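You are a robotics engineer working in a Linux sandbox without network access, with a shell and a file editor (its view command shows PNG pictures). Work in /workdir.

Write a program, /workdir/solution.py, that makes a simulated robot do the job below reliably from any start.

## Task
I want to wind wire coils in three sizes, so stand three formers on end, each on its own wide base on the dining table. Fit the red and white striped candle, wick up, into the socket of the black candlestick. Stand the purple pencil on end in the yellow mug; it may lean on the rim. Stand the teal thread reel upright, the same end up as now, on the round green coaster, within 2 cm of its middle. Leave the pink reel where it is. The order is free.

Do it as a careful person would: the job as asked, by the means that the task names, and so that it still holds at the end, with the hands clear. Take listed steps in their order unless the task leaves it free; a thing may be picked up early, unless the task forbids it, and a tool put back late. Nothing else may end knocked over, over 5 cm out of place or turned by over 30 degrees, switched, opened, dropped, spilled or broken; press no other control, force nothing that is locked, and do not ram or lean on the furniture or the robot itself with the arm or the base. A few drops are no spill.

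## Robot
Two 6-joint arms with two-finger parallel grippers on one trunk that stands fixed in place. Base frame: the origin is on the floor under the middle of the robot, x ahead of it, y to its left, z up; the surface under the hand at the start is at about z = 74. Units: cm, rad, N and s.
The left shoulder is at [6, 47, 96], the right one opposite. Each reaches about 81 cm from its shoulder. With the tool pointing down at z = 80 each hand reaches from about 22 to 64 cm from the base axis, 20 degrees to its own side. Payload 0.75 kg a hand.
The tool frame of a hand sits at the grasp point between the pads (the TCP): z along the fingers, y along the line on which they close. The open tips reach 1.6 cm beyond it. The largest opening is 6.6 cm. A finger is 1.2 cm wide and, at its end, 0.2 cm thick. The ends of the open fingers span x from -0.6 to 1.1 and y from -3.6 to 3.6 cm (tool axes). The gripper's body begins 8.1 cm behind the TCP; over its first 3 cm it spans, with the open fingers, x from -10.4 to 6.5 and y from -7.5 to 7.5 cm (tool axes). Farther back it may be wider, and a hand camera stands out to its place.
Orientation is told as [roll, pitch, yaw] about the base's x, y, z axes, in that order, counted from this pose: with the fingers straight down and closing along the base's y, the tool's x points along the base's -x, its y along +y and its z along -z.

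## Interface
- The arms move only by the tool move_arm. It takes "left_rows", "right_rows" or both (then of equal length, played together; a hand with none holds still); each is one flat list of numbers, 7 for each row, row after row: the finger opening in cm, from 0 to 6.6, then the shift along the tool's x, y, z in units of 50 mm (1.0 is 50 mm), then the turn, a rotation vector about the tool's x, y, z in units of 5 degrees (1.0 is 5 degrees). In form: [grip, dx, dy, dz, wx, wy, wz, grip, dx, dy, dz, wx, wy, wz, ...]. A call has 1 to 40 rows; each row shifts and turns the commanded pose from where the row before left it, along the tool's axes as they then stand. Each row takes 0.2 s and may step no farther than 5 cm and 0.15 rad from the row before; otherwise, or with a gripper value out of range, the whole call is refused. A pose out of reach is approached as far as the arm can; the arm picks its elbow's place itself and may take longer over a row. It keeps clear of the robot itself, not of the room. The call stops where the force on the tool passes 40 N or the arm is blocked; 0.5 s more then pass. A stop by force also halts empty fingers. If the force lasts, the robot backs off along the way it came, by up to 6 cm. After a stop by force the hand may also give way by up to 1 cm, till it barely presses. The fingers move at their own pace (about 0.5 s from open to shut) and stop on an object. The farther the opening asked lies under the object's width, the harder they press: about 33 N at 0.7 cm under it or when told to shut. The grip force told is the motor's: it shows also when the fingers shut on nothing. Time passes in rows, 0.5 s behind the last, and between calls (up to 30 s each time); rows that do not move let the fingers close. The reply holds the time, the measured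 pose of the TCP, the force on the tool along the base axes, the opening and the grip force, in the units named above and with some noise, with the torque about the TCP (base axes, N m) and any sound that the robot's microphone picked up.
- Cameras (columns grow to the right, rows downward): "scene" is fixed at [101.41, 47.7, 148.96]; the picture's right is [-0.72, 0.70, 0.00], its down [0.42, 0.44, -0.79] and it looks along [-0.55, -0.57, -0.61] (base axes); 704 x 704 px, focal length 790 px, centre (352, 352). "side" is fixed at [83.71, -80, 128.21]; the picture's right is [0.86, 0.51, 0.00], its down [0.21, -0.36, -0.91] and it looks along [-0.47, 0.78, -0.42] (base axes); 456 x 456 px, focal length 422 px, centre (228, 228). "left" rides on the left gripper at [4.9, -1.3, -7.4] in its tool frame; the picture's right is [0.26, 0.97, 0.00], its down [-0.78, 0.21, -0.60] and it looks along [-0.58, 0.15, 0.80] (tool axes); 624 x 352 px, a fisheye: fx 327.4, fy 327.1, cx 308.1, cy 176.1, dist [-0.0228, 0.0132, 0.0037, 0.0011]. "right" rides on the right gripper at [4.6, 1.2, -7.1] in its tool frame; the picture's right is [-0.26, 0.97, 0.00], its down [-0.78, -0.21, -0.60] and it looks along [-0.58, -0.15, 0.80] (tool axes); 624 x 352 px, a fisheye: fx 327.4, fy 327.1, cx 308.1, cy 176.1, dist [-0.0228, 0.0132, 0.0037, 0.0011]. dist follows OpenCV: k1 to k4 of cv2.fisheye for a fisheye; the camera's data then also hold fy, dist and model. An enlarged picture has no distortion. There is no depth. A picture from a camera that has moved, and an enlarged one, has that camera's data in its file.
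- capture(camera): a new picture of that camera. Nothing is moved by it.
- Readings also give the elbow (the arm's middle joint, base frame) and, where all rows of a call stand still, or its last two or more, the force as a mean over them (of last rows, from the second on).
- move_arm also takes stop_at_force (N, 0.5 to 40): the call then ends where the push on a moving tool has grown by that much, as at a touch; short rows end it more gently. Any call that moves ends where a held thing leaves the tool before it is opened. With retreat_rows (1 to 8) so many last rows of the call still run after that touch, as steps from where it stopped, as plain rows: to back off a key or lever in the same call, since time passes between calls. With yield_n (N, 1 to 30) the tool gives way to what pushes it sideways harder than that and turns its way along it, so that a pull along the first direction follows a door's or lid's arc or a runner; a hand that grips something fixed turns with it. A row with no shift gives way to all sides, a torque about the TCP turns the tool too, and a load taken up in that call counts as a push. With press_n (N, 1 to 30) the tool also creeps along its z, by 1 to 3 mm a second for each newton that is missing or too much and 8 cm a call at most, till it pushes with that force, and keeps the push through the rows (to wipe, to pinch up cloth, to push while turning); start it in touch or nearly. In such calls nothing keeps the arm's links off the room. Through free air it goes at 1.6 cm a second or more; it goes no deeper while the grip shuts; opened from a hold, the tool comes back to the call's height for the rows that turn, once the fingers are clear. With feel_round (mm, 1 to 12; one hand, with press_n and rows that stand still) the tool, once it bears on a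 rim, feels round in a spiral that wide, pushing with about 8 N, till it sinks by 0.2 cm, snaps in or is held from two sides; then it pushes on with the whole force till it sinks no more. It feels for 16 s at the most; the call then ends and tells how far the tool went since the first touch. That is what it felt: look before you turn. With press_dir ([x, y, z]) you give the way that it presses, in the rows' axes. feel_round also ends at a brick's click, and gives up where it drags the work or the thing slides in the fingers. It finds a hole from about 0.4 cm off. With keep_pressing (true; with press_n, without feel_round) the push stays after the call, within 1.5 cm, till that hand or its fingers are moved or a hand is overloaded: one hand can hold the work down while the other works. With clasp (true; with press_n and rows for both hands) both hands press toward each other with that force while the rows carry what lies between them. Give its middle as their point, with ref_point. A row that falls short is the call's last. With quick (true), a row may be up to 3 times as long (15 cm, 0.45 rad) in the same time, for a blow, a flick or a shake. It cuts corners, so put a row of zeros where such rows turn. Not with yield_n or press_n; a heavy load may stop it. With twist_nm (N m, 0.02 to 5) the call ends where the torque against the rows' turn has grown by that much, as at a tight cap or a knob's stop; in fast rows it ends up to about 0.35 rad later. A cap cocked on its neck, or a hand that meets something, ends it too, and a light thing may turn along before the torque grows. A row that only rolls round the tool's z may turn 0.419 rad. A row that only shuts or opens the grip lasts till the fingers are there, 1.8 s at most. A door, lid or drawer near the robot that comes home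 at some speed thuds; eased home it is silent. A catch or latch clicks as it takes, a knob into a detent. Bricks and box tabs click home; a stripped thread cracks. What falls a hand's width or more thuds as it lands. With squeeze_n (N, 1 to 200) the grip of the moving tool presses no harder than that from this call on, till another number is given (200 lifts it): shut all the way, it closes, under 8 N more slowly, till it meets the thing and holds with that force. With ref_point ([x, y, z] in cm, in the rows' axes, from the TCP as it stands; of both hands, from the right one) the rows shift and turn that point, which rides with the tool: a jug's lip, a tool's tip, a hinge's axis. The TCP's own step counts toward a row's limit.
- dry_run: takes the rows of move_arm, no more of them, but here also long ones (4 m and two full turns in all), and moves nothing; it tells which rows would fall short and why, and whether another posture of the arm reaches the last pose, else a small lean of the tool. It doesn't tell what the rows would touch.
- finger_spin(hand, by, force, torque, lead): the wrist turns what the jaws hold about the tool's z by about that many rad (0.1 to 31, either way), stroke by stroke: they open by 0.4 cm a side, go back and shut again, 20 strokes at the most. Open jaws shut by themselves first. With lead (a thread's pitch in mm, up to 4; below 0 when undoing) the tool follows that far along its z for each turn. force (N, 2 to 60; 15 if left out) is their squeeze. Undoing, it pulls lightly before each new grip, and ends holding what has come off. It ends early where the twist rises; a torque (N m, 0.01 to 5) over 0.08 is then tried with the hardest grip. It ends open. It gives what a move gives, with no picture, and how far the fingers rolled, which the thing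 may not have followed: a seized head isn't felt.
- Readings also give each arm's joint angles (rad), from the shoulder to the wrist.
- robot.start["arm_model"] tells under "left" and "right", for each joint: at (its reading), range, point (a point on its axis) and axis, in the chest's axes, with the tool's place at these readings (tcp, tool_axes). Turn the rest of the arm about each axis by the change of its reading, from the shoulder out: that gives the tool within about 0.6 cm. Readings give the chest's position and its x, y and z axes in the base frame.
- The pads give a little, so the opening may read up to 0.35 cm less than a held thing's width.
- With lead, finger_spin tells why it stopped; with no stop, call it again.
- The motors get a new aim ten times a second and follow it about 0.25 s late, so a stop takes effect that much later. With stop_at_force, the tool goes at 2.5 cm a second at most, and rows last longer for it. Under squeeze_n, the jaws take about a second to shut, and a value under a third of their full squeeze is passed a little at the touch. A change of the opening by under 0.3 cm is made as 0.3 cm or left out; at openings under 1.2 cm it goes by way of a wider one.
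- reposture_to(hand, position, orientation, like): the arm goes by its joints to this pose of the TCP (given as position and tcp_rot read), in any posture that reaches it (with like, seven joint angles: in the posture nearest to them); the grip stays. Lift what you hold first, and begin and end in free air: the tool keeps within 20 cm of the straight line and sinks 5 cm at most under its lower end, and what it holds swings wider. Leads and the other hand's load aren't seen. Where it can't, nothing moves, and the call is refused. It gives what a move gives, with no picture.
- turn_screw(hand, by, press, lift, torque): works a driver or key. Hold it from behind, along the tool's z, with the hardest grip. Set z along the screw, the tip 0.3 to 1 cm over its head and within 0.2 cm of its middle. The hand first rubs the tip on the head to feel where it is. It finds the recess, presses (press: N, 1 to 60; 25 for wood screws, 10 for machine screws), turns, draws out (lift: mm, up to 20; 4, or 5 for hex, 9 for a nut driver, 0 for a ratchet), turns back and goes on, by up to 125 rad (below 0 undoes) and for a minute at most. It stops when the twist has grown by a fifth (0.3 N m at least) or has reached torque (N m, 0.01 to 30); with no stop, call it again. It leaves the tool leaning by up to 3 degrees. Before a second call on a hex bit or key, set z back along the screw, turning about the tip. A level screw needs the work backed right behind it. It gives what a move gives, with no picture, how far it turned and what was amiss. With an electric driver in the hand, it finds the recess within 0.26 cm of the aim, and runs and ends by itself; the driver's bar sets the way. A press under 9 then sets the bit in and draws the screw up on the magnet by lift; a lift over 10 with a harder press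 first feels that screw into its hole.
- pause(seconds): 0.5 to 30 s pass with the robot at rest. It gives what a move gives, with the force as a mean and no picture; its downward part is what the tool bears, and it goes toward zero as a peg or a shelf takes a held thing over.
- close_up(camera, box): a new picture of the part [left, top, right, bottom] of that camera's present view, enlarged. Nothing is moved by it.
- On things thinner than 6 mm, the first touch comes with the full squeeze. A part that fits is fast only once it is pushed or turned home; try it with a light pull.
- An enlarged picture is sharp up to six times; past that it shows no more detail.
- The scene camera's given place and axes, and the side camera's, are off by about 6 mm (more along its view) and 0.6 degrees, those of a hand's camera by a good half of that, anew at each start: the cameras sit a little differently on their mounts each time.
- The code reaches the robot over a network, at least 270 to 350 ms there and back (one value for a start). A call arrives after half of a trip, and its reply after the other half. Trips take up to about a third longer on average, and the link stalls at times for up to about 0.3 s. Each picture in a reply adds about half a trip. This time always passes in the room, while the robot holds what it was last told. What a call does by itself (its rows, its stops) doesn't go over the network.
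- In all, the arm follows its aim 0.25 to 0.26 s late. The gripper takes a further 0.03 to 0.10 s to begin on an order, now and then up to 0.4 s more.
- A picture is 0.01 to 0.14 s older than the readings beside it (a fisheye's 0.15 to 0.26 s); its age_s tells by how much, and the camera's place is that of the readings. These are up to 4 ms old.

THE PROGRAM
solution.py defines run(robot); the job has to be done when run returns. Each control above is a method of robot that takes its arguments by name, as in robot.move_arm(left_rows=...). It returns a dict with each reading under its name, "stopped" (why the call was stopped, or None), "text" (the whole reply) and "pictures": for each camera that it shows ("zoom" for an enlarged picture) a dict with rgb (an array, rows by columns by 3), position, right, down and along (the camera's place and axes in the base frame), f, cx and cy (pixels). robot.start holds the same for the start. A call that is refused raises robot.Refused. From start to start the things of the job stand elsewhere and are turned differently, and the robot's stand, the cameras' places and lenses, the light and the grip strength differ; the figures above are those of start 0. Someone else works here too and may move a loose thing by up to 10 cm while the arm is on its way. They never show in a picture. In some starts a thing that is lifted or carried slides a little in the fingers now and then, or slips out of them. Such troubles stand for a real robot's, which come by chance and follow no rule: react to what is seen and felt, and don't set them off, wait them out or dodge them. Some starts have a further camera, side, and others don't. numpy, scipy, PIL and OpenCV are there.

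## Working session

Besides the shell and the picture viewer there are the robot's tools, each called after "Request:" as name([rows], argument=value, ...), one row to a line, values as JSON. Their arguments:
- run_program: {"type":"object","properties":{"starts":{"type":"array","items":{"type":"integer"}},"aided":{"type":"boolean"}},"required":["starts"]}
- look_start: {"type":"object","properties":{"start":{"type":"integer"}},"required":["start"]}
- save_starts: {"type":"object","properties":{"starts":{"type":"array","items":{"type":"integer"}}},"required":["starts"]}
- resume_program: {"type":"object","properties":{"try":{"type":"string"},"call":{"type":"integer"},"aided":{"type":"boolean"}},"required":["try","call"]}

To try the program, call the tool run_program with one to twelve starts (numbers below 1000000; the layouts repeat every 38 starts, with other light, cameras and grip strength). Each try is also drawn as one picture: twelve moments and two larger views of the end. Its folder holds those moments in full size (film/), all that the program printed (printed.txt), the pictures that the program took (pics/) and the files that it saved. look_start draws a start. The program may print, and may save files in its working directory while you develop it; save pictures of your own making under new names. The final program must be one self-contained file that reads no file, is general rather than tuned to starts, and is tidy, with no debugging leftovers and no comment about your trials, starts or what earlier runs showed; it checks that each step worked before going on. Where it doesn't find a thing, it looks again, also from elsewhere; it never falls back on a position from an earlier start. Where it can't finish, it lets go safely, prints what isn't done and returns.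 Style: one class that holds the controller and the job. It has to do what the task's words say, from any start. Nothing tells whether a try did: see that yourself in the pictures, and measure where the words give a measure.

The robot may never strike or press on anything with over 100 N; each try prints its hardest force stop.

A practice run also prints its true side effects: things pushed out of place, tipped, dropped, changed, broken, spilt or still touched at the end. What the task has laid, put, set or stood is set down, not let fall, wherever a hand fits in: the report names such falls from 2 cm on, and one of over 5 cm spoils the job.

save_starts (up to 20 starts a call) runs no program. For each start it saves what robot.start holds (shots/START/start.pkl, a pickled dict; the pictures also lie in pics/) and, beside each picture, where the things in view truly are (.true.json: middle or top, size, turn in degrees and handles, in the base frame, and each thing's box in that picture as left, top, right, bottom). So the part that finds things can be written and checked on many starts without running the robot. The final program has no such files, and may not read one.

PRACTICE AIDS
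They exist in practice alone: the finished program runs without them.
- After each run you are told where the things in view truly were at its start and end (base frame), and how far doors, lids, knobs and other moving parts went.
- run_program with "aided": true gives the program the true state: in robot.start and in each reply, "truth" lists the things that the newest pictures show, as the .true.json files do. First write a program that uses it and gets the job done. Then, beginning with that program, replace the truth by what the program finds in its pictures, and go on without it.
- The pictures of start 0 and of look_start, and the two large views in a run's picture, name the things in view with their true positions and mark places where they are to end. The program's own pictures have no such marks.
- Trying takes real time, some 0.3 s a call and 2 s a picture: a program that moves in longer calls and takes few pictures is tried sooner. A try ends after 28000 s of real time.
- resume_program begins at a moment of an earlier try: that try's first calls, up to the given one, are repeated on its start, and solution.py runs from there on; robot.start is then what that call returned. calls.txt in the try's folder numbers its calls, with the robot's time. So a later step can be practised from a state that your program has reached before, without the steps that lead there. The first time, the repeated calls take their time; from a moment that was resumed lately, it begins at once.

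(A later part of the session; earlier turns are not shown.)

```bash
cd /workdir; cat src/h_job.py src/x_run.py
```

```text
    # ------------------------------------------------------------------------ the job

    def seats(self, name):
        return seats_in(self.thing(JOBS[name].holder), JOBS[name])

    def spare_seats(self, name):
        """Frames for putting a thing down on the table, somewhere between the things."""
        shape, count = SHAPES[name], 300
        corners = [other.centre for other in self.others(name)] + [self.taken_from[name][:3, 3]]
        spots = self.rng.dirichlet(np.full(len(corners), 0.3), count) @ corners
        spots[:, 2] = self.level + rest_height(shape, name not in RODS) + 0.1
        turns = rotation(np.outer(circle(count), UP)) @ rotation((name in RODS) * np.pi / 2 * LEFT)
        turns[::2] = turns[::2] @ rotation(np.pi * UP)
        return frame(turns, spots - shape.centre * turns[:, :, 2])

    def in_place(self, name):
        """Whether a thing was last seen standing in or on its holder."""
        job = JOBS[name]
        if {name, job.holder} & self.missing or self.holding(name):
            return False
        thing, holder = self.thing(name), self.thing(job.holder)
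        if name == 'pencil':
            to_mouth = along(holder, job.rim) - thing.centre
            return (abs(thing.axis[2]) > 0.5 and to_mouth[2] > -1
                    and length(np.cross(to_mouth, thing.axis)) < holder.shape.radius + 0.5)
        gap = along(thing, 0) - along(holder, job.floor)
        return thing.axis[2] > 0.98 and length(gap[:2]) < 1.5 and abs(gap[2]) < 1

    def pick(self, name):
        """Grasp a thing so that it can go to its holder, or failing that to a better place."""
        thing = self.thing(name)
        self.taken_from[name] = shifted(np.eye(4), thing.centre)
        grasp = (self.plan_grasp(thing, self.seats(name))
                 or self.plan_grasp(thing, self.spare_seats(name)))
        if grasp is None:
            raise RuntimeError(f'no hand can take the {name}')
        hand, tool, opening = grasp.hand, grasp.tool, approach_opening(thing)
        self.park(other_hand(hand))
        self.opening[hand] = OPEN
        self.travel(hand, self.posture(hand, shifted(tool, grasp.way)))
        self.way_out = hand, self.arm(hand).tool
        for cameras, leeway, shares in (([*self.fixed, hand], 2, [0.7, 0.45]),
                                        ([hand], 1, [0.3, 0.15]), ([hand], 0.5, [0])):
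            self.missing.add(name)
            self.examine([self.capture(camera) for camera in cameras])
            self.require([name])
            planned, tool = tool, grasps_of(self.thing(name))[0][grasp.index]
            cost = self.line_cost(hand, tool[None], grasp.way, opening=opening,
                                  touch=('table', name))
            if length(hand_span(tool) - hand_span(planned)).max() > leeway or cost >= BARRED:
                raise RuntimeError(f'the {name} is not as it was')
            self.opening[hand] = opening
            for share in shares:
                self.reach(hand, shifted(tool, share * grasp.way), free=share > 0)
        self.grip(hand, 0)
        if abs(self.width[hand] + 0.15 - 2 * thing.shape.radius) > 0.4:
            raise RuntimeError(f'the fingers did not close on the {name}')
        self.taken_from[name] = tool
        self.begin_stay(self.thing(name), 0.5, 0.1, hand)
        self.reach(hand, shifted(tool, 0.15 * grasp.way + 0.5 * UP))
        self.back_out()

    def place(self, name):
        """Carry a held thing over its holder and set it in, or else put it down."""
        hand, job, seats = self.holding(name), JOBS[name], self.seats(name)
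        load = self.load(hand)
        hovers = shifted(seats @ end_frame(load), (job.rim - job.floor + HOVER) * UP)
        postures = self.posture(hand, hovers)
        costs = self.seat_costs(hand, load, seats) + 0.1 * length(postures - self.joints[hand])
        if costs.min() >= BARRED:
            self.put_aside(name)
            return
        self.park(other_hand(hand))
        self.travel(hand, postures[costs.argmin()])
        self.way_out = hand, self.arm(hand).tool
        self.lower(name, costs.argmin())
        self.release(name)

    def lower(self, name, index):
        """Lower a held thing, under watch, from over its holder onto the seat of that index."""
        hand, job = self.holding(name), JOBS[name]
        depth = job.rim - job.floor

        def offset():
            gap = self.arm(hand).tool @ np.linalg.inv(end) - seat
            return Record(aside=length(gap[:2, 3]), height=gap[2, 3], askew=length(gap[:3, 2]))

        def hold_at(height, free=True):
            self.reach(hand, shifted(seat @ end, height * UP), free)
            print('      offset', offset())  # DEV
            return offset()

        for _ in range(8):
            self.watch(name)
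            seat, end = self.seats(name)[index], end_frame(self.load(hand))
            now = offset()
            if now.aside > 5 or now.askew > 0.4:
                raise RuntimeError(f'the {name} or the {job.holder} has shifted')
            lined_up = now.aside < job.aside + 0.5 and now.askew < job.askew + 0.08
            if lined_up and now.height < 0.3:
                return
            if not lined_up or now.height > depth + 2.5:
                if now.height < depth + 1:
                    self.reach(hand, shifted(self.arm(hand).tool, (depth + 4 - now.height) * UP))
                hold_at(depth + 3)
                hold_at(depth + 1.7)
                continue
            if now.height > depth + 0.5:
                for height in (1.1, 0.8, 0.6):
                    if hold_at(depth + height).aside < job.aside:
                        break
                if depth > 0 and hold_at(depth - 0.7, free=False).height > depth + 0.4:
                    continue
            for _ in range(job.pushes):
                if hold_at(-0.15, free=False).height < 0.1:
                    break
        raise RuntimeError(f'the {name} did not go into place')

    def watch(self, name):
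        """Measure anew how a held thing sits in the fingers, and where its holder is."""
        hand, names = self.holding(name), [name, JOBS[name].holder]
        self.begin_stay(self.thing(name), 0.7, 0.1, hand)
        self.missing.update(names)
        self.track([*self.close_ups(names), self.capture(hand)], names)
        if name in self.missing:
            self.begin_stay(self.thing(name), 2, 0.4, hand)
        if self.missing & set(names):
            self.examine([self.capture(camera) for camera in (*self.fixed, hand)])
            self.find(names)

    def put_aside(self, name):
        """Put a held thing down on the table, if possible where it can be taken to its holder."""
        hand = self.holding(name)
        load = self.load(hand)
        tools = np.array([*self.spare_seats(name) @ end_frame(load), self.taken_from[name]])
        costs = self.line_cost(hand, tools, HOVER * UP, opening=approach_opening(load),
                               touch=['table'])
        free = [tools[index] for index in np.argsort(costs)[:12] if costs[index] < BARRED]
        if not free:
            raise RuntimeError(f'there is no room to put the {name} down')
        tool = next((tool for tool in free
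                     if self.plan_grasp(carried(tool, load), self.seats(name))), free[0])
        self.travel(hand, self.posture(hand, shifted(tool, HOVER * UP)))
        self.way_out = hand, self.arm(hand).tool
        self.reach(hand, shifted(tool, UP))
        self.reach(hand, tool, free=False)
        self.release(name)

    def release(self, name):
        """Stop pushing, open the fingers and draw them back along themselves."""
        hand, thing = self.holding(name), self.thing(name)
        tool = self.arm(hand).tool
        self.reach(hand, tool)
        self.begin_stay(thing, 1, 0.3 if name == 'pencil' else 0.06)
        self.way_out = hand, shifted(tool, -6 * tool[:3, 2] + UP)
        self.grip(hand, approach_opening(thing) + 2 * abs(thing.axis[2]) * (name in RODS))
        self.back_out()

    def back_out(self):
        """Leave the neighbourhood of a thing by the way noted for it."""
        if self.way_out:
            (hand, tool), self.way_out = self.way_out, None
            if self.opening[hand] == 0 and not self.load(hand):
                self.grip(hand, self.width[hand] + 1.5)
            self.reach(hand, tool)

    def step(self, name):
        """Bring one thing to its place from whatever state it is in."""
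        self.find([name, JOBS[name].holder])
        if not self.holding(name):
            for hand in SHOULDERS:
                self.calibrate(hand)
            self.pick(name)
        self.place(name)

    def attempt(self, action, *arguments):
        try:
            action(*arguments)
        except (RuntimeError, self.robot.Refused) as trouble:
            print(f'Trouble: {trouble}.')

    def settle(self, name):
        """Work at a thing until it is seen in its place; let go of it safely if it never is."""
        for _ in range(4):
            if self.in_place(name):
                return
            self.attempt(self.step, name)
            self.attempt(self.back_out)
            self.attempt(self.survey, [name, JOBS[name].holder])
        for _ in range(3):
            if self.holding(name):
                self.attempt(self.put_aside, name)
                self.attempt(self.back_out)

    def run(self):
        self.attempt(self.survey, list(SHAPES))
        undone = list(JOBS)
        for _ in range(2):
            for name in undone:
                self.settle(name)
            self.attempt(self.survey, [*JOBS, *(job.holder for job in JOBS.values())])
            undone = [name for name in JOBS if not self.in_place(name)]
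            if not undone:
                break
        for hand in SHOULDERS:
            self.attempt(self.park, hand)
        print(f'Not in place: {", ".join(undone)}.' if undone else 'All three stand in place.')


def run(robot):
    Job(robot).run()
```

Request:
run_program(starts=[2,3,4,5,6,10,11,12], aided=true)

```text
start 2: the program ran to its end; ended at 325 s after 141 calls; force stops 0; side effects: none; picture: runs/008_start2/film.png
truly, at the start (base frame, cm): striped candle middle [48.0, 19.1, 75.1], turned 2.0 degrees; left candlestick socket top [59.3, 17.1, 93.2], turned 2.0 degrees; coloured pencil middle [39.7, -17.4, 74.4], turned -157.0 degrees; mug top [57.6, -20.0, 74.4], turned 29.0 degrees; thread reel middle [31.6, 3.7, 76.3], turned -125.0 degrees; coaster middle [60.2, 4.7, 74.3], turned 65.0 degrees; thread reel middle [36.3, 16.1, 76.3], turned 2.0 degrees
truly, at the end (base frame, cm): striped candle middle [59.2, 17.0, 111.2], turned 1.0 degrees; left candlestick socket top [59.3, 17.1, 93.2], turned 2.0 degrees; coloured pencil middle [58.1, -18.4, 81.1], turned 83.0 degrees; thread reel middle [60.2, 4.5, 76.9], turned 15.0 degrees; coaster middle [60.2, 4.7, 74.3], turned 65.0 degrees; thread reel middle [36.3, 16.1, 76.3], turned 2.0 degrees
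All three stand in place.
calls 141 robot time 324.4 real 656 cpu 42

start 3: the program ran to its end; ended at 398 s after 184 calls; force stops 0; side effects: none; picture: runs/008_start3/film.png
truly, at the start (base frame, cm): striped candle middle [43.1, 7.2, 75.4], turned -7.0 degrees; left candlestick socket top [53.9, 3.5, 93.6], turned -7.0 degrees; coloured pencil middle [23.1, -17.5, 74.7], turned 150.0 degrees; mug top [49.8, -33.2, 74.8], turned -34.0 degrees; thread reel middle [35.6, -4.5, 76.6], turned -118.0 degrees; coaster middle [64.1, -14.4, 74.7], turned -54.0 degrees; thread reel middle [31.1, 6.1, 76.6], turned -7.0 degrees; candlestick middle [53.9, 3.5, 85.5], turned -7.0 degrees; mug middle [51.1, -34.1, 79.0], turned -34.0 degrees
truly, at the end (base frame, cm): striped candle middle [53.9, 3.4, 111.6], turned 0.0 degrees; left candlestick socket top [53.9, 3.5, 93.6], turned -7.0 degrees; coloured pencil middle [51.2, -34.1, 81.5], turned 136.0 degrees; mug top [49.8, -33.2, 74.8], turned -34.0 degrees; thread reel middle [64.3, -14.3, 77.2], turned -123.0 degrees; coaster middle [64.1, -14.4, 74.7], turned -54.0 degrees; mug middle [51.1, -34.1, 79.0], turned -34.0 degrees; thread reel middle [31.1, 6.1, 76.6], turned -7.0 degrees
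Trouble: the pencil could not be seen.
Trouble: the pencil could not be seen.
Trouble: the pencil could not be seen.
Trouble: the pencil could not be seen.
Not in place: pencil.
calls 184 robot time 397.4 real 805 cpu 70

start 4: the program ran to its end; ended at 334 s after 149 calls; force stops 0; side effects: none; picture: runs/008_start4/film.png
truly, at the start (base frame, cm): striped candle middle [38.1, 25.0, 75.8], turned 4.0 degrees; left candlestick socket top [49.4, 23.4, 94.0], turned 4.0 degrees; coloured pencil middle [27.9, -14.6, 75.1], turned 131.0 degrees; mug top [57.0, -20.9, 75.2], turned -9.0 degrees; thread reel middle [28.9, -1.9, 77.0], turned -123.0 degrees; coaster middle [58.1, 4.7, 75.1], turned -119.0 degrees; thread reel middle [26.5, 21.7, 77.0], turned 4.0 degrees; candlestick middle [49.4, 23.4, 85.9], turned 4.0 degrees
truly, at the end (base frame, cm): striped candle middle [49.5, 23.4, 112.0], turned -10.0 degrees; left candlestick socket top [49.4, 23.4, 94.0], turned 4.0 degrees; coloured pencil middle [58.7, -21.2, 81.9], turned 152.0 degrees; mug top [57.0, -20.9, 75.2], turned -9.0 degrees; thread reel middle [58.5, 4.5, 77.6], turned -58.0 degrees; coaster middle [58.1, 4.7, 75.1], turned -119.0 degrees; thread reel middle [26.5, 21.7, 77.0], turned 4.0 degrees; candlestick middle [49.4, 23.4, 85.9], turned 4.0 degrees
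Trouble: the teal reel could not be seen.
All three stand in place.
calls 149 robot time 333.8 real 658 cpu 46

start 5: the program did not end by itself; ended at 261 s after 116 calls; force stops 0; side effects: none; picture: runs/008_start5/film.png
truly, at the start (base frame, cm): striped candle middle [40.5, 21.9, 74.6], turned 1.0 degrees; left candlestick socket top [51.6, 19.5, 92.7], turned 1.0 degrees; coloured pencil middle [24.4, -11.3, 73.9], turned -40.0 degrees; mug top [68.1, -14.2, 73.9], turned -159.0 degrees; thread reel middle [37.2, -0.2, 75.8], turned 31.0 degrees; coaster middle [53.9, 5.8, 73.8], turned 44.0 degrees; thread reel middle [28.6, 19.2, 75.8], turned 1.0 degrees; candlestick middle [51.6, 19.5, 84.6], turned 1.0 degrees
truly, at the end (base frame, cm): striped candle middle [40.5, 21.9, 74.6], turned 1.0 degrees; left candlestick socket top [51.6, 19.5, 92.7], turned 1.0 degrees; coloured pencil middle [66.5, -14.7, 80.6], turned -179.0 degrees; mug top [68.1, -14.2, 73.9], turned -159.0 degrees; thread reel middle [54.0, 5.7, 76.4], turned 81.0 degrees; coaster middle [53.9, 5.8, 73.8], turned 44.0 degrees; candlestick middle [51.6, 19.5, 84.6], turned 1.0 degrees; thread reel middle [28.6, 19.2, 75.8], turned 1.0 degrees
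Trouble: the pencil or the mug has shifted.

start 6: the program ran to its end; ended at 306 s after 137 calls; force stops 0; side effects: none; picture: runs/008_start6/film.png
truly, at the start (base frame, cm): striped candle middle [44.4, 21.2, 74.3], turned -3.0 degrees; left candlestick socket top [55.4, 18.1, 92.4], turned -3.0 degrees; coloured pencil middle [24.7, -12.3, 73.6], turned -74.0 degrees; mug top [64.3, -20.2, 73.6], turned -80.0 degrees; thread reel middle [37.4, 5.0, 75.5], turned 82.0 degrees; coaster middle [58.7, -4.4, 73.5], turned -122.0 degrees; thread reel middle [32.4, 19.4, 75.5], turned -3.0 degrees; candlestick middle [55.4, 18.1, 84.3], turned -3.0 degrees
truly, at the end (base frame, cm): striped candle middle [55.4, 18.1, 110.4], turned -10.0 degrees; left candlestick socket top [55.4, 18.1, 92.4], turned -3.0 degrees; coloured pencil middle [65.9, -19.9, 80.5], turned -9.0 degrees; mug top [64.3, -20.2, 73.6], turned -80.0 degrees; thread reel middle [58.8, -4.4, 76.1], turned 83.0 degrees; coaster middle [58.7, -4.4, 73.5], turned -122.0 degrees; thread reel middle [32.4, 19.4, 75.5], turned -3.0 degrees
All three stand in place.
calls 137 robot time 306.3 real 599 cpu 43

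start 10: the program ran to its end; ended at 379 s after 168 calls; force stops 0; side effects: none; picture: runs/008_start10/film.png
truly, at the start (base frame, cm): striped candle middle [40.5, 17.7, 76.0], turned -4.0 degrees; left candlestick socket top [51.5, 14.5, 94.2], turned -4.0 degrees; coloured pencil middle [36.2, -6.0, 75.3], turned -21.0 degrees; mug top [52.2, -19.9, 75.4], turned -163.0 degrees; thread reel middle [28.0, 9.8, 77.2], turned 24.0 degrees; coaster middle [52.7, -2.8, 75.3], turned 63.0 degrees; thread reel middle [28.5, 16.0, 77.2], turned -4.0 degrees; candlestick middle [51.5, 14.5, 86.1], turned -4.0 degrees; mug middle [50.6, -20.4, 79.6], turned -163.0 degrees
truly, at the end (base frame, cm): striped candle middle [51.5, 14.5, 112.2], turned -15.0 degrees; left candlestick socket top [51.5, 14.5, 94.2], turned -4.0 degrees; coloured pencil middle [51.9, -18.2, 82.1], turned -70.0 degrees; mug top [52.2, -19.9, 75.4], turned -163.0 degrees; thread reel middle [52.6, -2.6, 77.8], turned -31.0 degrees; coaster middle [52.7, -2.8, 75.3], turned 63.0 degrees; thread reel middle [28.5, 16.0, 77.2], turned -4.0 degrees
Trouble: the pencil is not as it was.
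Trouble: the candle has slipped out of the fingers.
All three stand in place.
calls 168 robot time 378.7 real 743 cpu 56

start 11: the program ran to its end; ended at 435 s after 211 calls; force stops 0; side effects: candle left is still touched; picture: runs/008_start11/film.png
truly, at the start (base frame, cm): striped candle middle [55.1, -34.4, 75.8], turned -44.0 degrees; left candlestick socket top [61.5, -43.9, 94.0], turned -44.0 degrees; coloured pencil middle [24.2, -66.6, 75.1], turned 69.0 degrees; mug top [33.2, -72.9, 75.2], turned 52.0 degrees; thread reel middle [33.0, -28.7, 77.0], turned -167.0 degrees; coaster middle [51.0, -67.0, 75.1], turned 17.0 degrees; thread reel middle [44.8, -28.0, 77.0], turned -44.0 degrees; mug middle [34.2, -71.6, 79.4], turned 52.0 degrees
truly, at the end (base frame, cm): striped candle middle [61.3, -43.5, 112.0], turned 37.0 degrees; left candlestick socket top [61.6, -44.0, 94.0], turned -41.0 degrees; coloured pencil middle [35.0, -72.9, 81.9], turned 27.0 degrees; mug top [33.2, -72.9, 75.2], turned 52.0 degrees; thread reel middle [51.0, -67.1, 77.6], turned 143.0 degrees; coaster middle [51.0, -67.0, 75.1], turned 17.0 degrees; candlestick middle [61.6, -44.0, 85.9], turned -41.0 degrees; thread reel middle [44.8, -28.0, 77.0], turned -44.0 degrees
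Trouble: the teal reel could not be seen.
Trouble: row 1 steps farther than a row can; nothing moved.
Trouble: row 1 steps farther than a row can; nothing moved.
Trouble: row 1 steps farther than a row can; nothing moved.
Trouble: row 1 steps farther than a row can; nothing moved.
Trouble: row 1 steps farther than a row can; nothing moved.
Trouble: row 1 steps farther than a row can; nothing moved.
Trouble: row 1 steps farther than a row can; nothing moved.
Trouble: row 1 steps farther than a row can; nothing moved.
Trouble: row 1 steps farther than a row can; nothing moved.
Trouble: row 1 steps farther than a row can; nothing moved.
Trouble: row 1 steps farther than a row can; nothing moved.
Trouble: row 1 steps farther than a row can; nothing moved.
Trouble: row 1 steps farther than a row can; nothing moved.
Trouble: row 1 steps farther than a row can; nothing moved.
Trouble: row 1 steps farther than a row can; nothing moved.
Not in place: candle.
calls 211 robot time 358.3 real 1051 cpu 100

start 12: the program ran to its end; ended at 307 s after 138 calls; force stops 0; side effects: none; picture: runs/008_start12/film.png
truly, at the start (base frame, cm): striped candle middle [43.4, 15.1, 74.3], turned 6.0 degrees; left candlestick socket top [54.7, 13.7, 92.4], turned 6.0 degrees; coloured pencil middle [37.0, -13.7, 73.6], turned 170.0 degrees; mug top [57.6, -21.8, 73.6], turned -133.0 degrees; thread reel middle [30.6, 2.7, 75.5], turned 140.0 degrees; coaster middle [59.1, -9.3, 73.5], turned -81.0 degrees; thread reel middle [31.8, 11.4, 75.5], turned 6.0 degrees; candlestick middle [54.7, 13.7, 84.3], turned 6.0 degrees
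truly, at the end (base frame, cm): striped candle middle [54.7, 13.7, 110.4], turned -10.0 degrees; left candlestick socket top [54.7, 13.7, 92.4], turned 6.0 degrees; coloured pencil middle [57.6, -20.2, 80.2], turned 92.0 degrees; thread reel middle [58.9, -9.3, 76.1], turned -2.0 degrees; coaster middle [59.1, -9.3, 73.5], turned -81.0 degrees; thread reel middle [31.8, 11.4, 75.5], turned 6.0 degrees
All three stand in place.
calls 138 robot time 306.8 real 618 cpu 51
```

```bash
cd /workdir; cat src/g_class.py
```

```text
class Job:
    """Finds the things, drives the arms and does the job."""

    def __init__(self, robot):
        self.robot = robot
        self.rng = np.random.default_rng(0)
        start = robot.start
        self.fixed = {camera: view_of(picture)
                      for camera, picture in start['pictures'].items() if camera not in SHOULDERS}
        self.joints = {hand: joints_for(hand, read_tool(start, hand)) for hand in SHOULDERS}
        self.drives = {hand: Record(aim=self.joints[hand] + SAG / 2, sag=SAG, slack=SLACK, push=0)
                       for hand in SHOULDERS}
        self.opening = {hand: OPEN for hand in SHOULDERS}
        self.width = dict(self.opening)
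        self.mounts = {hand: [] for hand in SHOULDERS}
        self.errors = {camera: unknowns(np.zeros(6), CAMERA_ERRORS) for camera in self.fixed}
        self.errors.update({hand: unknowns(np.zeros(15), ARM_ERRORS) for hand in SHOULDERS})
        self.table = unknowns([TABLE], 1.0)
        self.stays = {}
        self.shots = []
        self.missing = set(SHAPES)
        self.way_out = None
        self.taken_from = {}

    # ------------------------------------------------------------------------ what is where

    @property
    def level(self):
        return self.table.x[..., 0]

    def arm(self, hand, joints=None):
        return arm_at(hand, self.joints[hand] if joints is None else joints, self.errors[hand].x)

    def posture(self, hand, tool):
        return joints_for(hand, tool, self.errors[hand].x)

    def pose_of(self, stay, joints):
        thing = thing_at(stay.name, stay.x[..., :3], stay.x[..., 3:])
        return carried(self.arm(stay.hand, joints[stay.hand]).tool, thing) if stay.hand else thing

    def thing(self, name):
        return self.pose_of(self.stays[name], self.joints)

    def others(self, name):
        return [self.thing(other) for other in self.stays if other != name]

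    def holding(self, name):
        """The hand that holds a thing, or None."""
        return self.stays[name].hand if name in self.stays else None

    def load(self, hand):
        """What a hand holds, in its tool axes, or None."""
        return next((thing_at(stay.name, stay.x[:3], stay.x[3:])
                     for stay in self.stays.values() if stay.hand == hand), None)

    def begin_stay(self, thing, shift, turn, hand=None, facing_known=True):
        """Note that a thing is now about here, in a hand or not, and stays so until it is moved."""
        floor = None
        if hand:
            thing = carried(np.linalg.inv(self.arm(hand).tool), thing)
        elif thing.name not in RODS or abs(thing.axis[2]) < 0.5:
            floor = 0.0
            if thing.name == 'teal reel' and 'coaster' in self.stays:
                coaster = self.thing('coaster')
                if length((thing.centre - coaster.centre)[:2]) < coaster.shape.radius:
                    floor = coaster.shape.length
        pinch = thing.centre + (UP - thing.centre) @ thing.axis * thing.axis
        self.stays[thing.name] = Record(
            **vars(unknowns([*thing.centre, *thing.axis], np.repeat([shift, turn], 3))),
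            name=thing.name, hand=hand, floor=floor, pinch=pinch * [1, 0, 1], sighted=False,
            facing=self.stays[thing.name].facing if facing_known else 0.0)

    def mount(self, hand):
        """How far a hand's camera sits from its given place."""
        return np.median(self.mounts[hand] or [np.zeros(3)], axis=0)

    def correction(self, shot):
        """The move that takes a shot's camera from its given place to its true one."""
        errors = self.errors[shot.camera].x
        turn = rotation(errors[..., -3:])
        if shot.camera in self.fixed:
            eye = self.fixed[shot.camera].eye
            return frame(turn, eye + errors[..., :3] - turn @ eye)
        hand, joints = shot.camera, shot.joints[shot.camera]
        return (self.arm(hand, joints).tool @ frame(turn, self.mount(hand))
                @ np.linalg.inv(arm_at(hand, joints).tool))

    def misfits(self, stays):
        """How far the stays are from their sightings, and from resting or being pinched."""
        for shot in self.shots:
            back = np.linalg.inv(self.correction(shot))
            for sighting in shot.sightings:
                thing, seen = carried(back, self.pose_of(sighting.stay, shot.joints)), sighting.seen
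                sense = np.sign(thing.axis[0] @ seen.axis)
                misfit = (np.hstack([thing.centre - seen.centre, sense * thing.axis - seen.axis])
                          @ sighting.weight)
                sighting.misfit = length(misfit[0])
                yield damped(misfit)
        for stay in stays:
            centre, axis = stay.x[:, :3], unit(stay.x[:, 3:])
            if stay.hand:
                yield damped(np.hstack([np.cross(stay.pinch - centre, axis) / 0.15,
                                        axis[:, 1:2] / 0.015]))
            elif stay.floor is not None:
                upright = stay.expected[5] > 0.7
                height = self.level + stay.floor + rest_height(SHAPES[stay.name], upright)
                yield damped(np.column_stack([(centre[:, 2] - height) / 0.04,
                                              (axis[:, :2] if upright else axis[:, 2]) / 0.002]))

    def adjust(self):
        """Fit all unknowns to all sightings, by Gauss-Newton steps."""
        stays = list({id(sighting.stay): sighting.stay
                      for shot in self.shots for sighting in shot.sightings}.values())
        blocks = [self.table, *self.errors.values(), *stays]
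        x = np.concatenate([block.x for block in blocks])
        cuts = np.cumsum([len(block.x) for block in blocks])[:-1]

        def assign(values):
            for block, part in zip(blocks, np.split(values, cuts, axis=-1)):
                block.x = part

        for _ in range(8):
            assign(x + 1e-5 * np.eye(len(x) + 1, len(x), -1))
            misfit = np.hstack([*((block.x - block.expected) / block.spread for block in blocks),
                                *self.misfits(stays)])
            slopes = (misfit[1:] - misfit[0]) / 1e-5
            step = np.linalg.solve(slopes @ slopes.T, slopes @ misfit[0])
            x = x - step
            if length(step @ slopes) < 0.3:
                break
        assign(x)

    # ------------------------------------------------------------------------ looking

    def shot(self, camera, picture):
        view = view_of(picture)
        if camera in SHOULDERS:
            own = corrected(view, np.linalg.inv(arm_at(camera, self.joints[camera]).tool))
            if self.width[camera] > OPEN - 0.1 and len(self.mounts[camera]) < 7:
                self.mounts[camera] += find_fingers(own, self.rng)
            view.hand = Record(eye=own.eye + self.mount(camera), axes=own.axes,
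                               width=self.width[camera])
        return Record(camera=camera, view=view, joints=dict(self.joints), sightings=[])

    def capture(self, camera):
        return self.shot(camera, self.robot.capture(camera=camera)['pictures'][camera])

    def enlarge(self, camera, middle, half):
        size = self.fixed[camera].size
        half = min(half, size.min() / 2)
        middle = np.clip(middle, half, size - half)
        box = [float(edge) for edge in (*(middle - half), *(middle + half))]
        return self.shot(camera, self.robot.close_up(camera=camera, box=box)['pictures']['zoom'])

    def close_ups(self, names):
        """An enlarged shot of these things from each fixed camera that has them in view."""
        things = [self.thing(name) for name in names]
        points = np.array([end + way * (thing.shape.radius + 1.5) for thing in things
                           for end in along(thing, [0, thing.shape.length])
                           for way in (*np.eye(3), *-np.eye(3))])
        shots = []
        for camera, view in self.fixed.items():
            pixels = project(view, points)
            if in_picture(view, pixels).any():
                low, high = np.clip([pixels.min(0), pixels.max(0)], 0, view.size)
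                shots.append(self.enlarge(camera, (low + high) / 2, max(*(high - low) / 2, 60)))
        return shots

    def calibrating_shots(self, hand):
        return [shot for shot in self.shots if shot.camera == hand and len(shot.sightings) > 1]

    def calibrated(self, hand):
        return len(self.calibrating_shots(hand)) >= 5 and len(self.mounts[hand]) >= 3

    def doubt(self, camera):
        """By what angle a camera's aim may still be off."""
        if camera in self.fixed:
            return 0.01
        return max(0.015, 0.1 * 0.6 ** len(self.calibrating_shots(camera)))

    def track(self, shots, names):
        """Sight known things where they are expected, and adjust."""
        news = {}
        for shot in shots:
            correction, doubt = self.correction(shot), self.doubt(shot.camera)
            view, back = corrected(shot.view, correction), np.linalg.inv(correction)
            for stay in [self.stays[name] for name in names if name in self.stays]:
                guess, others = self.pose_of(stay, shot.joints), self.others(stay.name)
                if not in_picture(view, project(view, along(guess, guess.shape.h))).any():
                    continue
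                shift, turn = (0.2, 0.01) if stay.sighted else stay.spread[2:4]
                sighting = measure(view, guess, shift + doubt * length(guess.centre - view.eye),
                                   turn + doubt, others, self.rng)
                if sighting is None:
                    continue
                blur = np.eye(6) + np.repeat([0.03, 0.002], 3)[:, None] ** 2 * sighting.information
                values, vectors = np.linalg.eigh(sighting.information @ np.linalg.inv(blur))
                sighting.weight = np.kron(np.eye(2), back[:3, :3]) @ vectors * np.abs(values) ** 0.5
                sighting.seen, sighting.stay = carried(back, sighting.thing), stay
                sighting.sure = sighting.support > 0.5 and doubt < 0.02
                if stay.name in RODS and stay.floor is not None:
                    stay.facing += facing(view, sighting.thing)
                if not shot.sightings:
                    self.shots.append(shot)
                shot.sightings.append(sighting)
                news.setdefault(stay.name, []).append(sighting)
        self.adjust()
        self.missing -= {name for name in news if self.accept(self.stays[name], news[name])}

    def accept(self, stay, sightings):
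        """Whether fresh sightings show the thing; the false ones among them are dropped.

        Turns its stay end for end, or begins a new one, where they call for it.
        """
        if stay.facing < 0:
            stay.x[3:] *= -1
            stay.expected[3:] *= -1
            stay.facing *= -1
        best = max(sightings, key=lambda sighting: sighting.support)
        if stay.sighted and best.sure and best.misfit > MISFIT:
            sense = np.sign(best.thing.axis @ self.thing(stay.name).axis)
            self.begin_stay(thing_at(stay.name, best.thing.centre, sense * best.thing.axis),
                            3, 0.2, stay.hand)
            stay = self.stays[stay.name]
            for sighting in sightings:
                sighting.stay = stay
            self.adjust()
        shown = sum(one.support for one in sightings if one.misfit < MISFIT) > 0.45
        for sighting in sightings:
            if not shown or sighting.misfit > MISFIT:
                sighting.weight = np.zeros((6, 6))
        stay.sighted |= shown
        return shown

    def search(self, shots, name):
        """Look for a thing in its holder and all over the table; begin a stay where it is."""
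        best, others = None, self.others(name)
        for shot in shots:
            view = corrected(shot.view, self.correction(shot))
            guesses = list(guesses_on_table(view, name, self.level))
            if name in JOBS and JOBS[name].holder in self.stays:
                guesses += guesses_in(self.thing(JOBS[name].holder), name)
            for guess in guesses:
                shift = 2.5 if name in RODS else 0.5 + 0.4 * guess.shape.radius
                turn = 0.02 if guess.axis[2] > 0.99 else 0.12 + 0.15 * abs(guess.axis[2])
                sighting = measure(view, guess, shift, turn, others, self.rng)
                if sighting is None:
                    continue
                ray = sighting.thing.centre - view.eye
                stretch = (guess.centre - view.eye)[2] / ray[2]
                score = (sighting.support * min(1, 0.4 + 1.2 * sighting.shown)
                         - 2 * abs(stretch - 1) - abs(sighting.thing.axis[2] - guess.axis[2]))
                if score > (best.score + 0.03 if best else 0.35):
                    best = Record(score=score, thing=thing_at(name, view.eye + stretch * ray,
                                                              sighting.thing.axis))
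                if score > 0.7:
                    break
        if best:
            self.begin_stay(best.thing, 1.5, 0.1, facing_known=False)
            self.track(shots, [name])

    def examine(self, shots):
        """Track the things in the shots, and search these for the loose ones that are missing."""
        self.track(shots, list(self.stays))
        for name in SHAPES:
            if name in self.missing and not self.holding(name):
                self.search(shots, name)

    def free_hands(self, point):
        """The hands that hold nothing, the nearer to the point first."""
        return sorted((hand for hand in SHOULDERS if not self.load(hand)),
                      key=lambda hand: length(SHOULDERS[hand] - point))

    def further_looks(self, names):
        """Shots for finding things that are missing, each set from elsewhere than the last."""
        for name in names:
            if name in self.missing and name in self.stays:
                yield self.close_ups([name])
                for hand in self.free_hands(self.thing(name).centre)[:1] * 2:
                    if name in self.missing:
                        yield [self.look_at(hand, self.thing(name).centre, 22)]
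        for hand in SHOULDERS:
            self.park(hand)
        yield [self.capture(camera) for camera in self.fixed]
        for camera, view in self.fixed.items():
            for middle in product((0.3, 0.7), repeat=2):
                yield [self.enlarge(camera, middle * view.size, 0.3 * view.size.min())]
        for y, x in product((-15, 15, -50, 50), (30, 60)):
            spot = np.array([x, y, self.level])
            yield [self.look_at(self.free_hands(spot)[0], spot, 35)]

    def find(self, names):
        """Go on looking until all of these things show."""
        looks = self.further_looks(names)
        while self.missing & set(names) and (shots := next(looks, None)) is not None:
            self.examine(shots)
        self.require(names)

    def require(self, names):
        lost = sorted(self.missing & set(names))
        if lost:
            raise RuntimeError(f'the {" and the ".join(lost)} could not be seen')

    def survey(self, names):
        """Find out anew where the loose things are, these ones without fail."""
        self.missing = set(SHAPES) - {name for name, stay in self.stays.items() if stay.hand}
        hands = [hand for hand in SHOULDERS if self.calibrated(hand)
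                 and length(self.joints[hand] - PARKED[hand]) > 0.2]
        self.examine([self.capture(camera) for camera in (*self.fixed, *hands)])
        self.find(names)

    def look_at(self, hand, target, distance):
        """A shot of a point by a hand's camera, in a posture unlike those of its earlier shots."""
        self.park(other_hand(hand))
        bearing, slant, roll, farther = self.rng.uniform(
            [0, 2.1, 0, 0], [2 * np.pi, 3.1, 2 * np.pi, 20], (2000, 4)).T
        aim = rotation(np.outer(bearing, UP)) @ rotation(np.outer(slant, LEFT))
        turns = aim @ rotation(np.outer(roll, UP)) @ rotation(0.52 * LEFT)
        origins = target - (distance + farther - 10)[:, None] * aim[:, :, 2]
        postures = self.posture(hand, frame(turns, origins))
        cost = (strain(postures) + 0.02 * farther
                + 0.25 * np.abs(postures - self.joints[hand]).max(1))
        for shot in self.calibrating_shots(hand)[-5:]:
            unlike = (postures - shot.joints[hand]) / [0.3, 0.3, 0.4, 0.7, 0.5, 1]
            cost += np.exp(-unlike ** 2).sum(1)
        best = np.argsort(cost)[:300]
        gaps = self.clearance(hand, postures[best])
        cost = cost[best] + 10 * crowding(gaps, 8) + BARRED * (gaps < 3)
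        if cost.min() < BARRED:
            self.opening[hand] = OPEN
            self.travel(hand, postures[best[cost.argmin()]])
        return self.capture(hand)

    def calibrate(self, hand):
        """Find an arm's errors and its camera's seat by looking at the things from five sides."""
        for _ in range(10):
            if self.calibrated(hand):
                return
            middle = np.mean([self.thing(name).centre for name in self.stays], axis=0)
            self.examine([self.look_at(hand, middle + 0.15 * (SHOULDERS[hand] - middle) * LEFT, 32)])
        raise RuntimeError(f'the {hand} arm could not be calibrated')

    # ------------------------------------------------------------------------ planning

    def clearance(self, hand, postures, opening=None, load=None, touch=()):
        """The least gap between an arm, with its load, and anything else.

        Fingers and load may touch what is named in touch.
        """
        load = load or self.load(hand)
        balls = hand_balls(opening or self.width[hand])
        if load:
            spine = along(load, np.linspace(0, load.shape.length, int(load.shape.length / 2) + 1))
            balls = np.vstack([balls, np.insert(spine, 3, load.shape.radius, axis=1)])
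        arm = self.arm(hand, postures[..., None, :])
        forearm = arm.elbow + np.linspace(0, 1, 6)[:, None] * (arm.wrist - arm.elbow)
        points = np.concatenate([forearm, placed(arm.tool, balls[:, :3])], axis=-2)
        radii = np.r_[np.full(6, 5.0), balls[:, 3]]
        body = 6 + len(BODY_BALLS)
        other = self.arm(other_hand(hand))
        robot = [(other.shoulder, other.elbow, 7), (other.elbow, other.wrist, 5),
                 (*placed(other.tool, np.outer([-HAND - 5, TIP], UP)), 11),
                 *((shoulder - 13 * UP, shoulder + 5 * UP, 10) for shoulder in SHOULDERS.values())]
        gaps = [('table', points[..., 2] - self.level),
                ('robot', length(points - np.clip(points, *SHELF))),
                *(('robot', cylinder_gap(points, *part)) for part in robot),
                *((thing.name, cylinder_gap(points, *part))
                  for thing in self.others(load and load.name) for part in bulk_of(thing))]
        least = [(gap - radii)[..., :body if name in touch else None].min(-1) for name, gap in gaps]
        for link in ((arm.shoulder, arm.elbow, 5), (arm.elbow, forearm[..., 4:5, :], 2)):
            least.append((cylinder_gap(points, *link) - radii)[..., 6:].min(-1) + 3)
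        return np.min(least, axis=0)

    def line_cost(self, hand, tools, way, **contact):
        """The cost of moving the tool straight between each frame and that frame shifted by way."""
        line = shifted(tools[..., None, :, :], np.linspace(0, 1, 4)[:, None] * way[..., None, :])
        postures = self.posture(hand, line)
        jump = np.abs(np.diff(postures, axis=-2)).max((-2, -1))
        cost = strain(postures).max(-1) + BARRED * (jump > 0.5)
        open_ = cost < BARRED
        gap = self.clearance(hand, postures[open_], **contact).min(-1)
        cost[open_] += crowding(gap, 2.5) + BARRED * (gap < 0)
        return cost

    def seat_costs(self, hand, load, seats):
        """The cost of lowering a load onto each seat and of drawing the open hand back."""
        job, tools = JOBS[load.name], seats @ end_frame(load)
        return self.line_cost(hand, tools, (job.rim - job.floor + HOVER) * UP, load=load,
                              opening=OPEN, touch=('table', job.holder))

    def plan_grasp(self, thing, seats):
        """The best grasp from which the thing can be set onto one of the seats, or None."""
        best = Record(cost=BARRED)
        tools, dislike = grasps_of(thing)
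        contact = dict(opening=approach_opening(thing), touch=('table', thing.name))
        backwards = -tools[:, :3, 2]
        upwards = unit(UP - tools[:, :3, 1] * tools[:, 2:3, 1])
        for hand in SHOULDERS:
            ways = APPROACH * np.array([unit(upwards + 0.5 * backwards), backwards])
            costs = self.line_cost(hand, tools, ways, **contact) + dislike + [[0], [0.1]]
            for index in np.argsort(costs.min(0)):
                cost, way = costs[:, index].min(), ways[costs[:, index].argmin(), index]
                if cost >= best.cost:
                    break
                load = carried(np.linalg.inv(tools[index]), thing)
                cost += self.seat_costs(hand, load, seats).min()
                if cost < best.cost:
                    best = Record(cost=cost, hand=hand, index=index, way=way, tool=tools[index])
        return best if best.cost < BARRED else None

    def route(self, hand, goal):
        """Postures that lead to the goal by two points on the way, well clear of everything."""
        ends = np.array([self.joints[hand], goal])
        least = min(self.clearance(hand, ends).min() - 0.3, 0.3)

        def paths(trials, count):
            offsets = np.zeros((len(trials), 4, 6))
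            offsets[:, 1:3] = 0.35 * trials[:, 1:].reshape(-1, 2, 6) * [1, 1, 1, 2, 1.5, 2]
            offsets[:, 1:3, 1] -= 0.3 * np.abs(trials[:, :1])
            corners = ends[0] + np.outer([0, 0.15, 0.85, 1], ends[1] - ends[0]) + offsets
            corners[:, 1:3] = np.clip(corners[:, 1:3], LOWEST + 0.05, HIGHEST)
            legs = np.linspace(corners[:, :-1], corners[:, 1:], count, endpoint=False, axis=2)
            return np.concatenate([legs.reshape(len(trials), -1, 6), corners[:, -1:]], axis=1)

        def score(trials):
            postures = paths(trials, 8)
            gaps = self.clearance(hand, postures)
            steps = (length(np.diff(self.arm(hand, postures).tool[..., :3, 3], axis=1)) / 30
                     + length(np.diff(postures, axis=1)) / 2)
            near = crowding(np.minimum(gaps[:, 1:], gaps[:, :-1]), 6)
            return -(steps * (1 + 2 * near)).sum(1) - 20 * np.maximum(least - gaps.min(1), 0)

        direct = paths(np.zeros((1, 13)), 30)[0]
        if self.clearance(hand, direct).min() > 5:
            return direct
        for size in (0.5, 0.9, 1.4):
            stages = [(size, 60), (size / 2, 40), (size / 4, 40), (size / 8, 30)]
            path = paths(climb(score, 13, stages, self.rng)[None], 30)[0]
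            if self.clearance(hand, path).min() >= least:
                return path
        raise RuntimeError(f'the {hand} arm has no free way')

    # ------------------------------------------------------------------------ moving

    def play(self, hand, aims):
        """Send the arm through these aims for its joints, one to a row."""
        drive = self.drives[hand]
        for part in np.array_split(aims, -(-len(aims) // 40)):
            tools = arm_at(hand, np.vstack([drive.aim, part])).tool
            steps = np.linalg.inv(tools[:-1]) @ tools[1:]
            turns = Rotation.from_matrix(steps[:, :3, :3]).as_rotvec(degrees=True)
            rows = np.insert(np.hstack([steps[:, :3, 3], turns]) / 5, 0, self.opening[hand], axis=1)
            reply = self.robot.move_arm(**{f'{hand}_rows': rows.ravel().tolist()})
            self.joints = {side: joints_for(side, read_tool(reply, side)) for side in SHOULDERS}
            drive.aim = self.joints[hand] if reply['stopped'] else part[-1]
            self.width[hand], load = reply[f'{hand}_width'], self.load(hand)
            if load and self.width[hand] < 0.6 * load.shape.radius:
                self.begin_stay(self.thing(load.name), 3, 0.3)
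                raise RuntimeError(f'the {load.name} has slipped out of the fingers')
            if reply['stopped']:
                raise RuntimeError(f'the {hand} arm was {reply["stopped"]}')

    def follow(self, hand, path, slow=False, free=True):
        """Move along closely spaced postures, gently at both ends, leading each joint's friction.

        A slow move through free air tells how much lead the joints need. Moves into touch that
        follow each other push the harder the more the earlier ones fell short.
        """
        drive, tools = self.drives[hand], arm_at(hand, path).tool
        turns = Rotation.from_matrix(tools[:, :3, :3])
        effort = np.maximum(length(np.diff(tools[:, :3, 3], axis=0)) / 2.8,
                            (turns[:-1].inv() * turns[1:]).magnitude() / 0.1) * (3 if slow else 1)
        progress = np.r_[0, np.cumsum(effort + 1e-9)]
        rows = np.arange(int(progress[-1] + 3.5))
        speed = np.minimum(np.minimum((rows + 1) / 3, (len(rows) - rows) / 4), 1)
        stations = np.cumsum(speed) * progress[-1] / speed.sum()
        postures = np.column_stack([np.interp(stations, progress, joint) for joint in path.T])
        push = 0 if free else drive.push
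        sense = before = np.clip((drive.aim - path[0] - drive.sag) / drive.slack, -1, 1)
        aims, turning_point = [], path[0]
        for posture in postures:
            moving = np.abs(posture - turning_point) > 0.001
            sense = np.where(moving, np.sign(posture - turning_point), sense)
            turning_point = np.where(moving, posture, turning_point)
            aims.append(posture + drive.sag + sense * drive.slack + push)
        self.play(hand, np.array([*aims, aims[-1]]))
        short = path[-1] - self.joints[hand]
        drive.push = 0 if free else np.clip(push + 0.5 * short, -0.06, 0.06)
        if slow and free:
            lesson = 0.65 * np.clip(short, -0.02, 0.02) * (np.abs(sense) == 1)
            reversal = np.abs(sense - before) / 4
            drive.slack = np.clip(drive.slack + reversal * lesson * sense, 0.5 * SLACK, 1.6 * SLACK)
            drive.sag = np.clip(drive.sag + (1 - reversal) * lesson, SAG - 0.04, SAG + 0.04)

    def travel(self, hand, goal):
        if np.abs(goal - self.joints[hand]).max() > 0.05:
            self.follow(hand, self.route(hand, goal))

    def park(self, hand):
        if not self.load(hand):
            self.opening[hand] = OPEN
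            self.travel(hand, PARKED[hand])

    def reach(self, hand, tool, free=True):
        """Move the tool slowly and straight to a frame."""
        now, shares = self.arm(hand).tool, np.linspace(0, 1, 12)[:, None]
        turn = Rotation.from_matrix(tool[:3, :3] @ now[:3, :3].T).as_rotvec()
        path = self.posture(hand, frame(rotation(shares * turn) @ now[:3, :3],
                                        now[:3, 3] + shares * (tool - now)[:3, 3]))
        if np.any(np.abs(np.diff(path, axis=0)) > 0.25) or path[-1, 2] < 0.1:
            raise RuntimeError(f'the {hand} arm cannot get there in a straight line')
        self.follow(hand, path, slow=True, free=free)

    def grip(self, hand, opening):
        self.opening[hand] = opening
        self.play(hand, np.tile(self.drives[hand].aim, (3, 1)))
```

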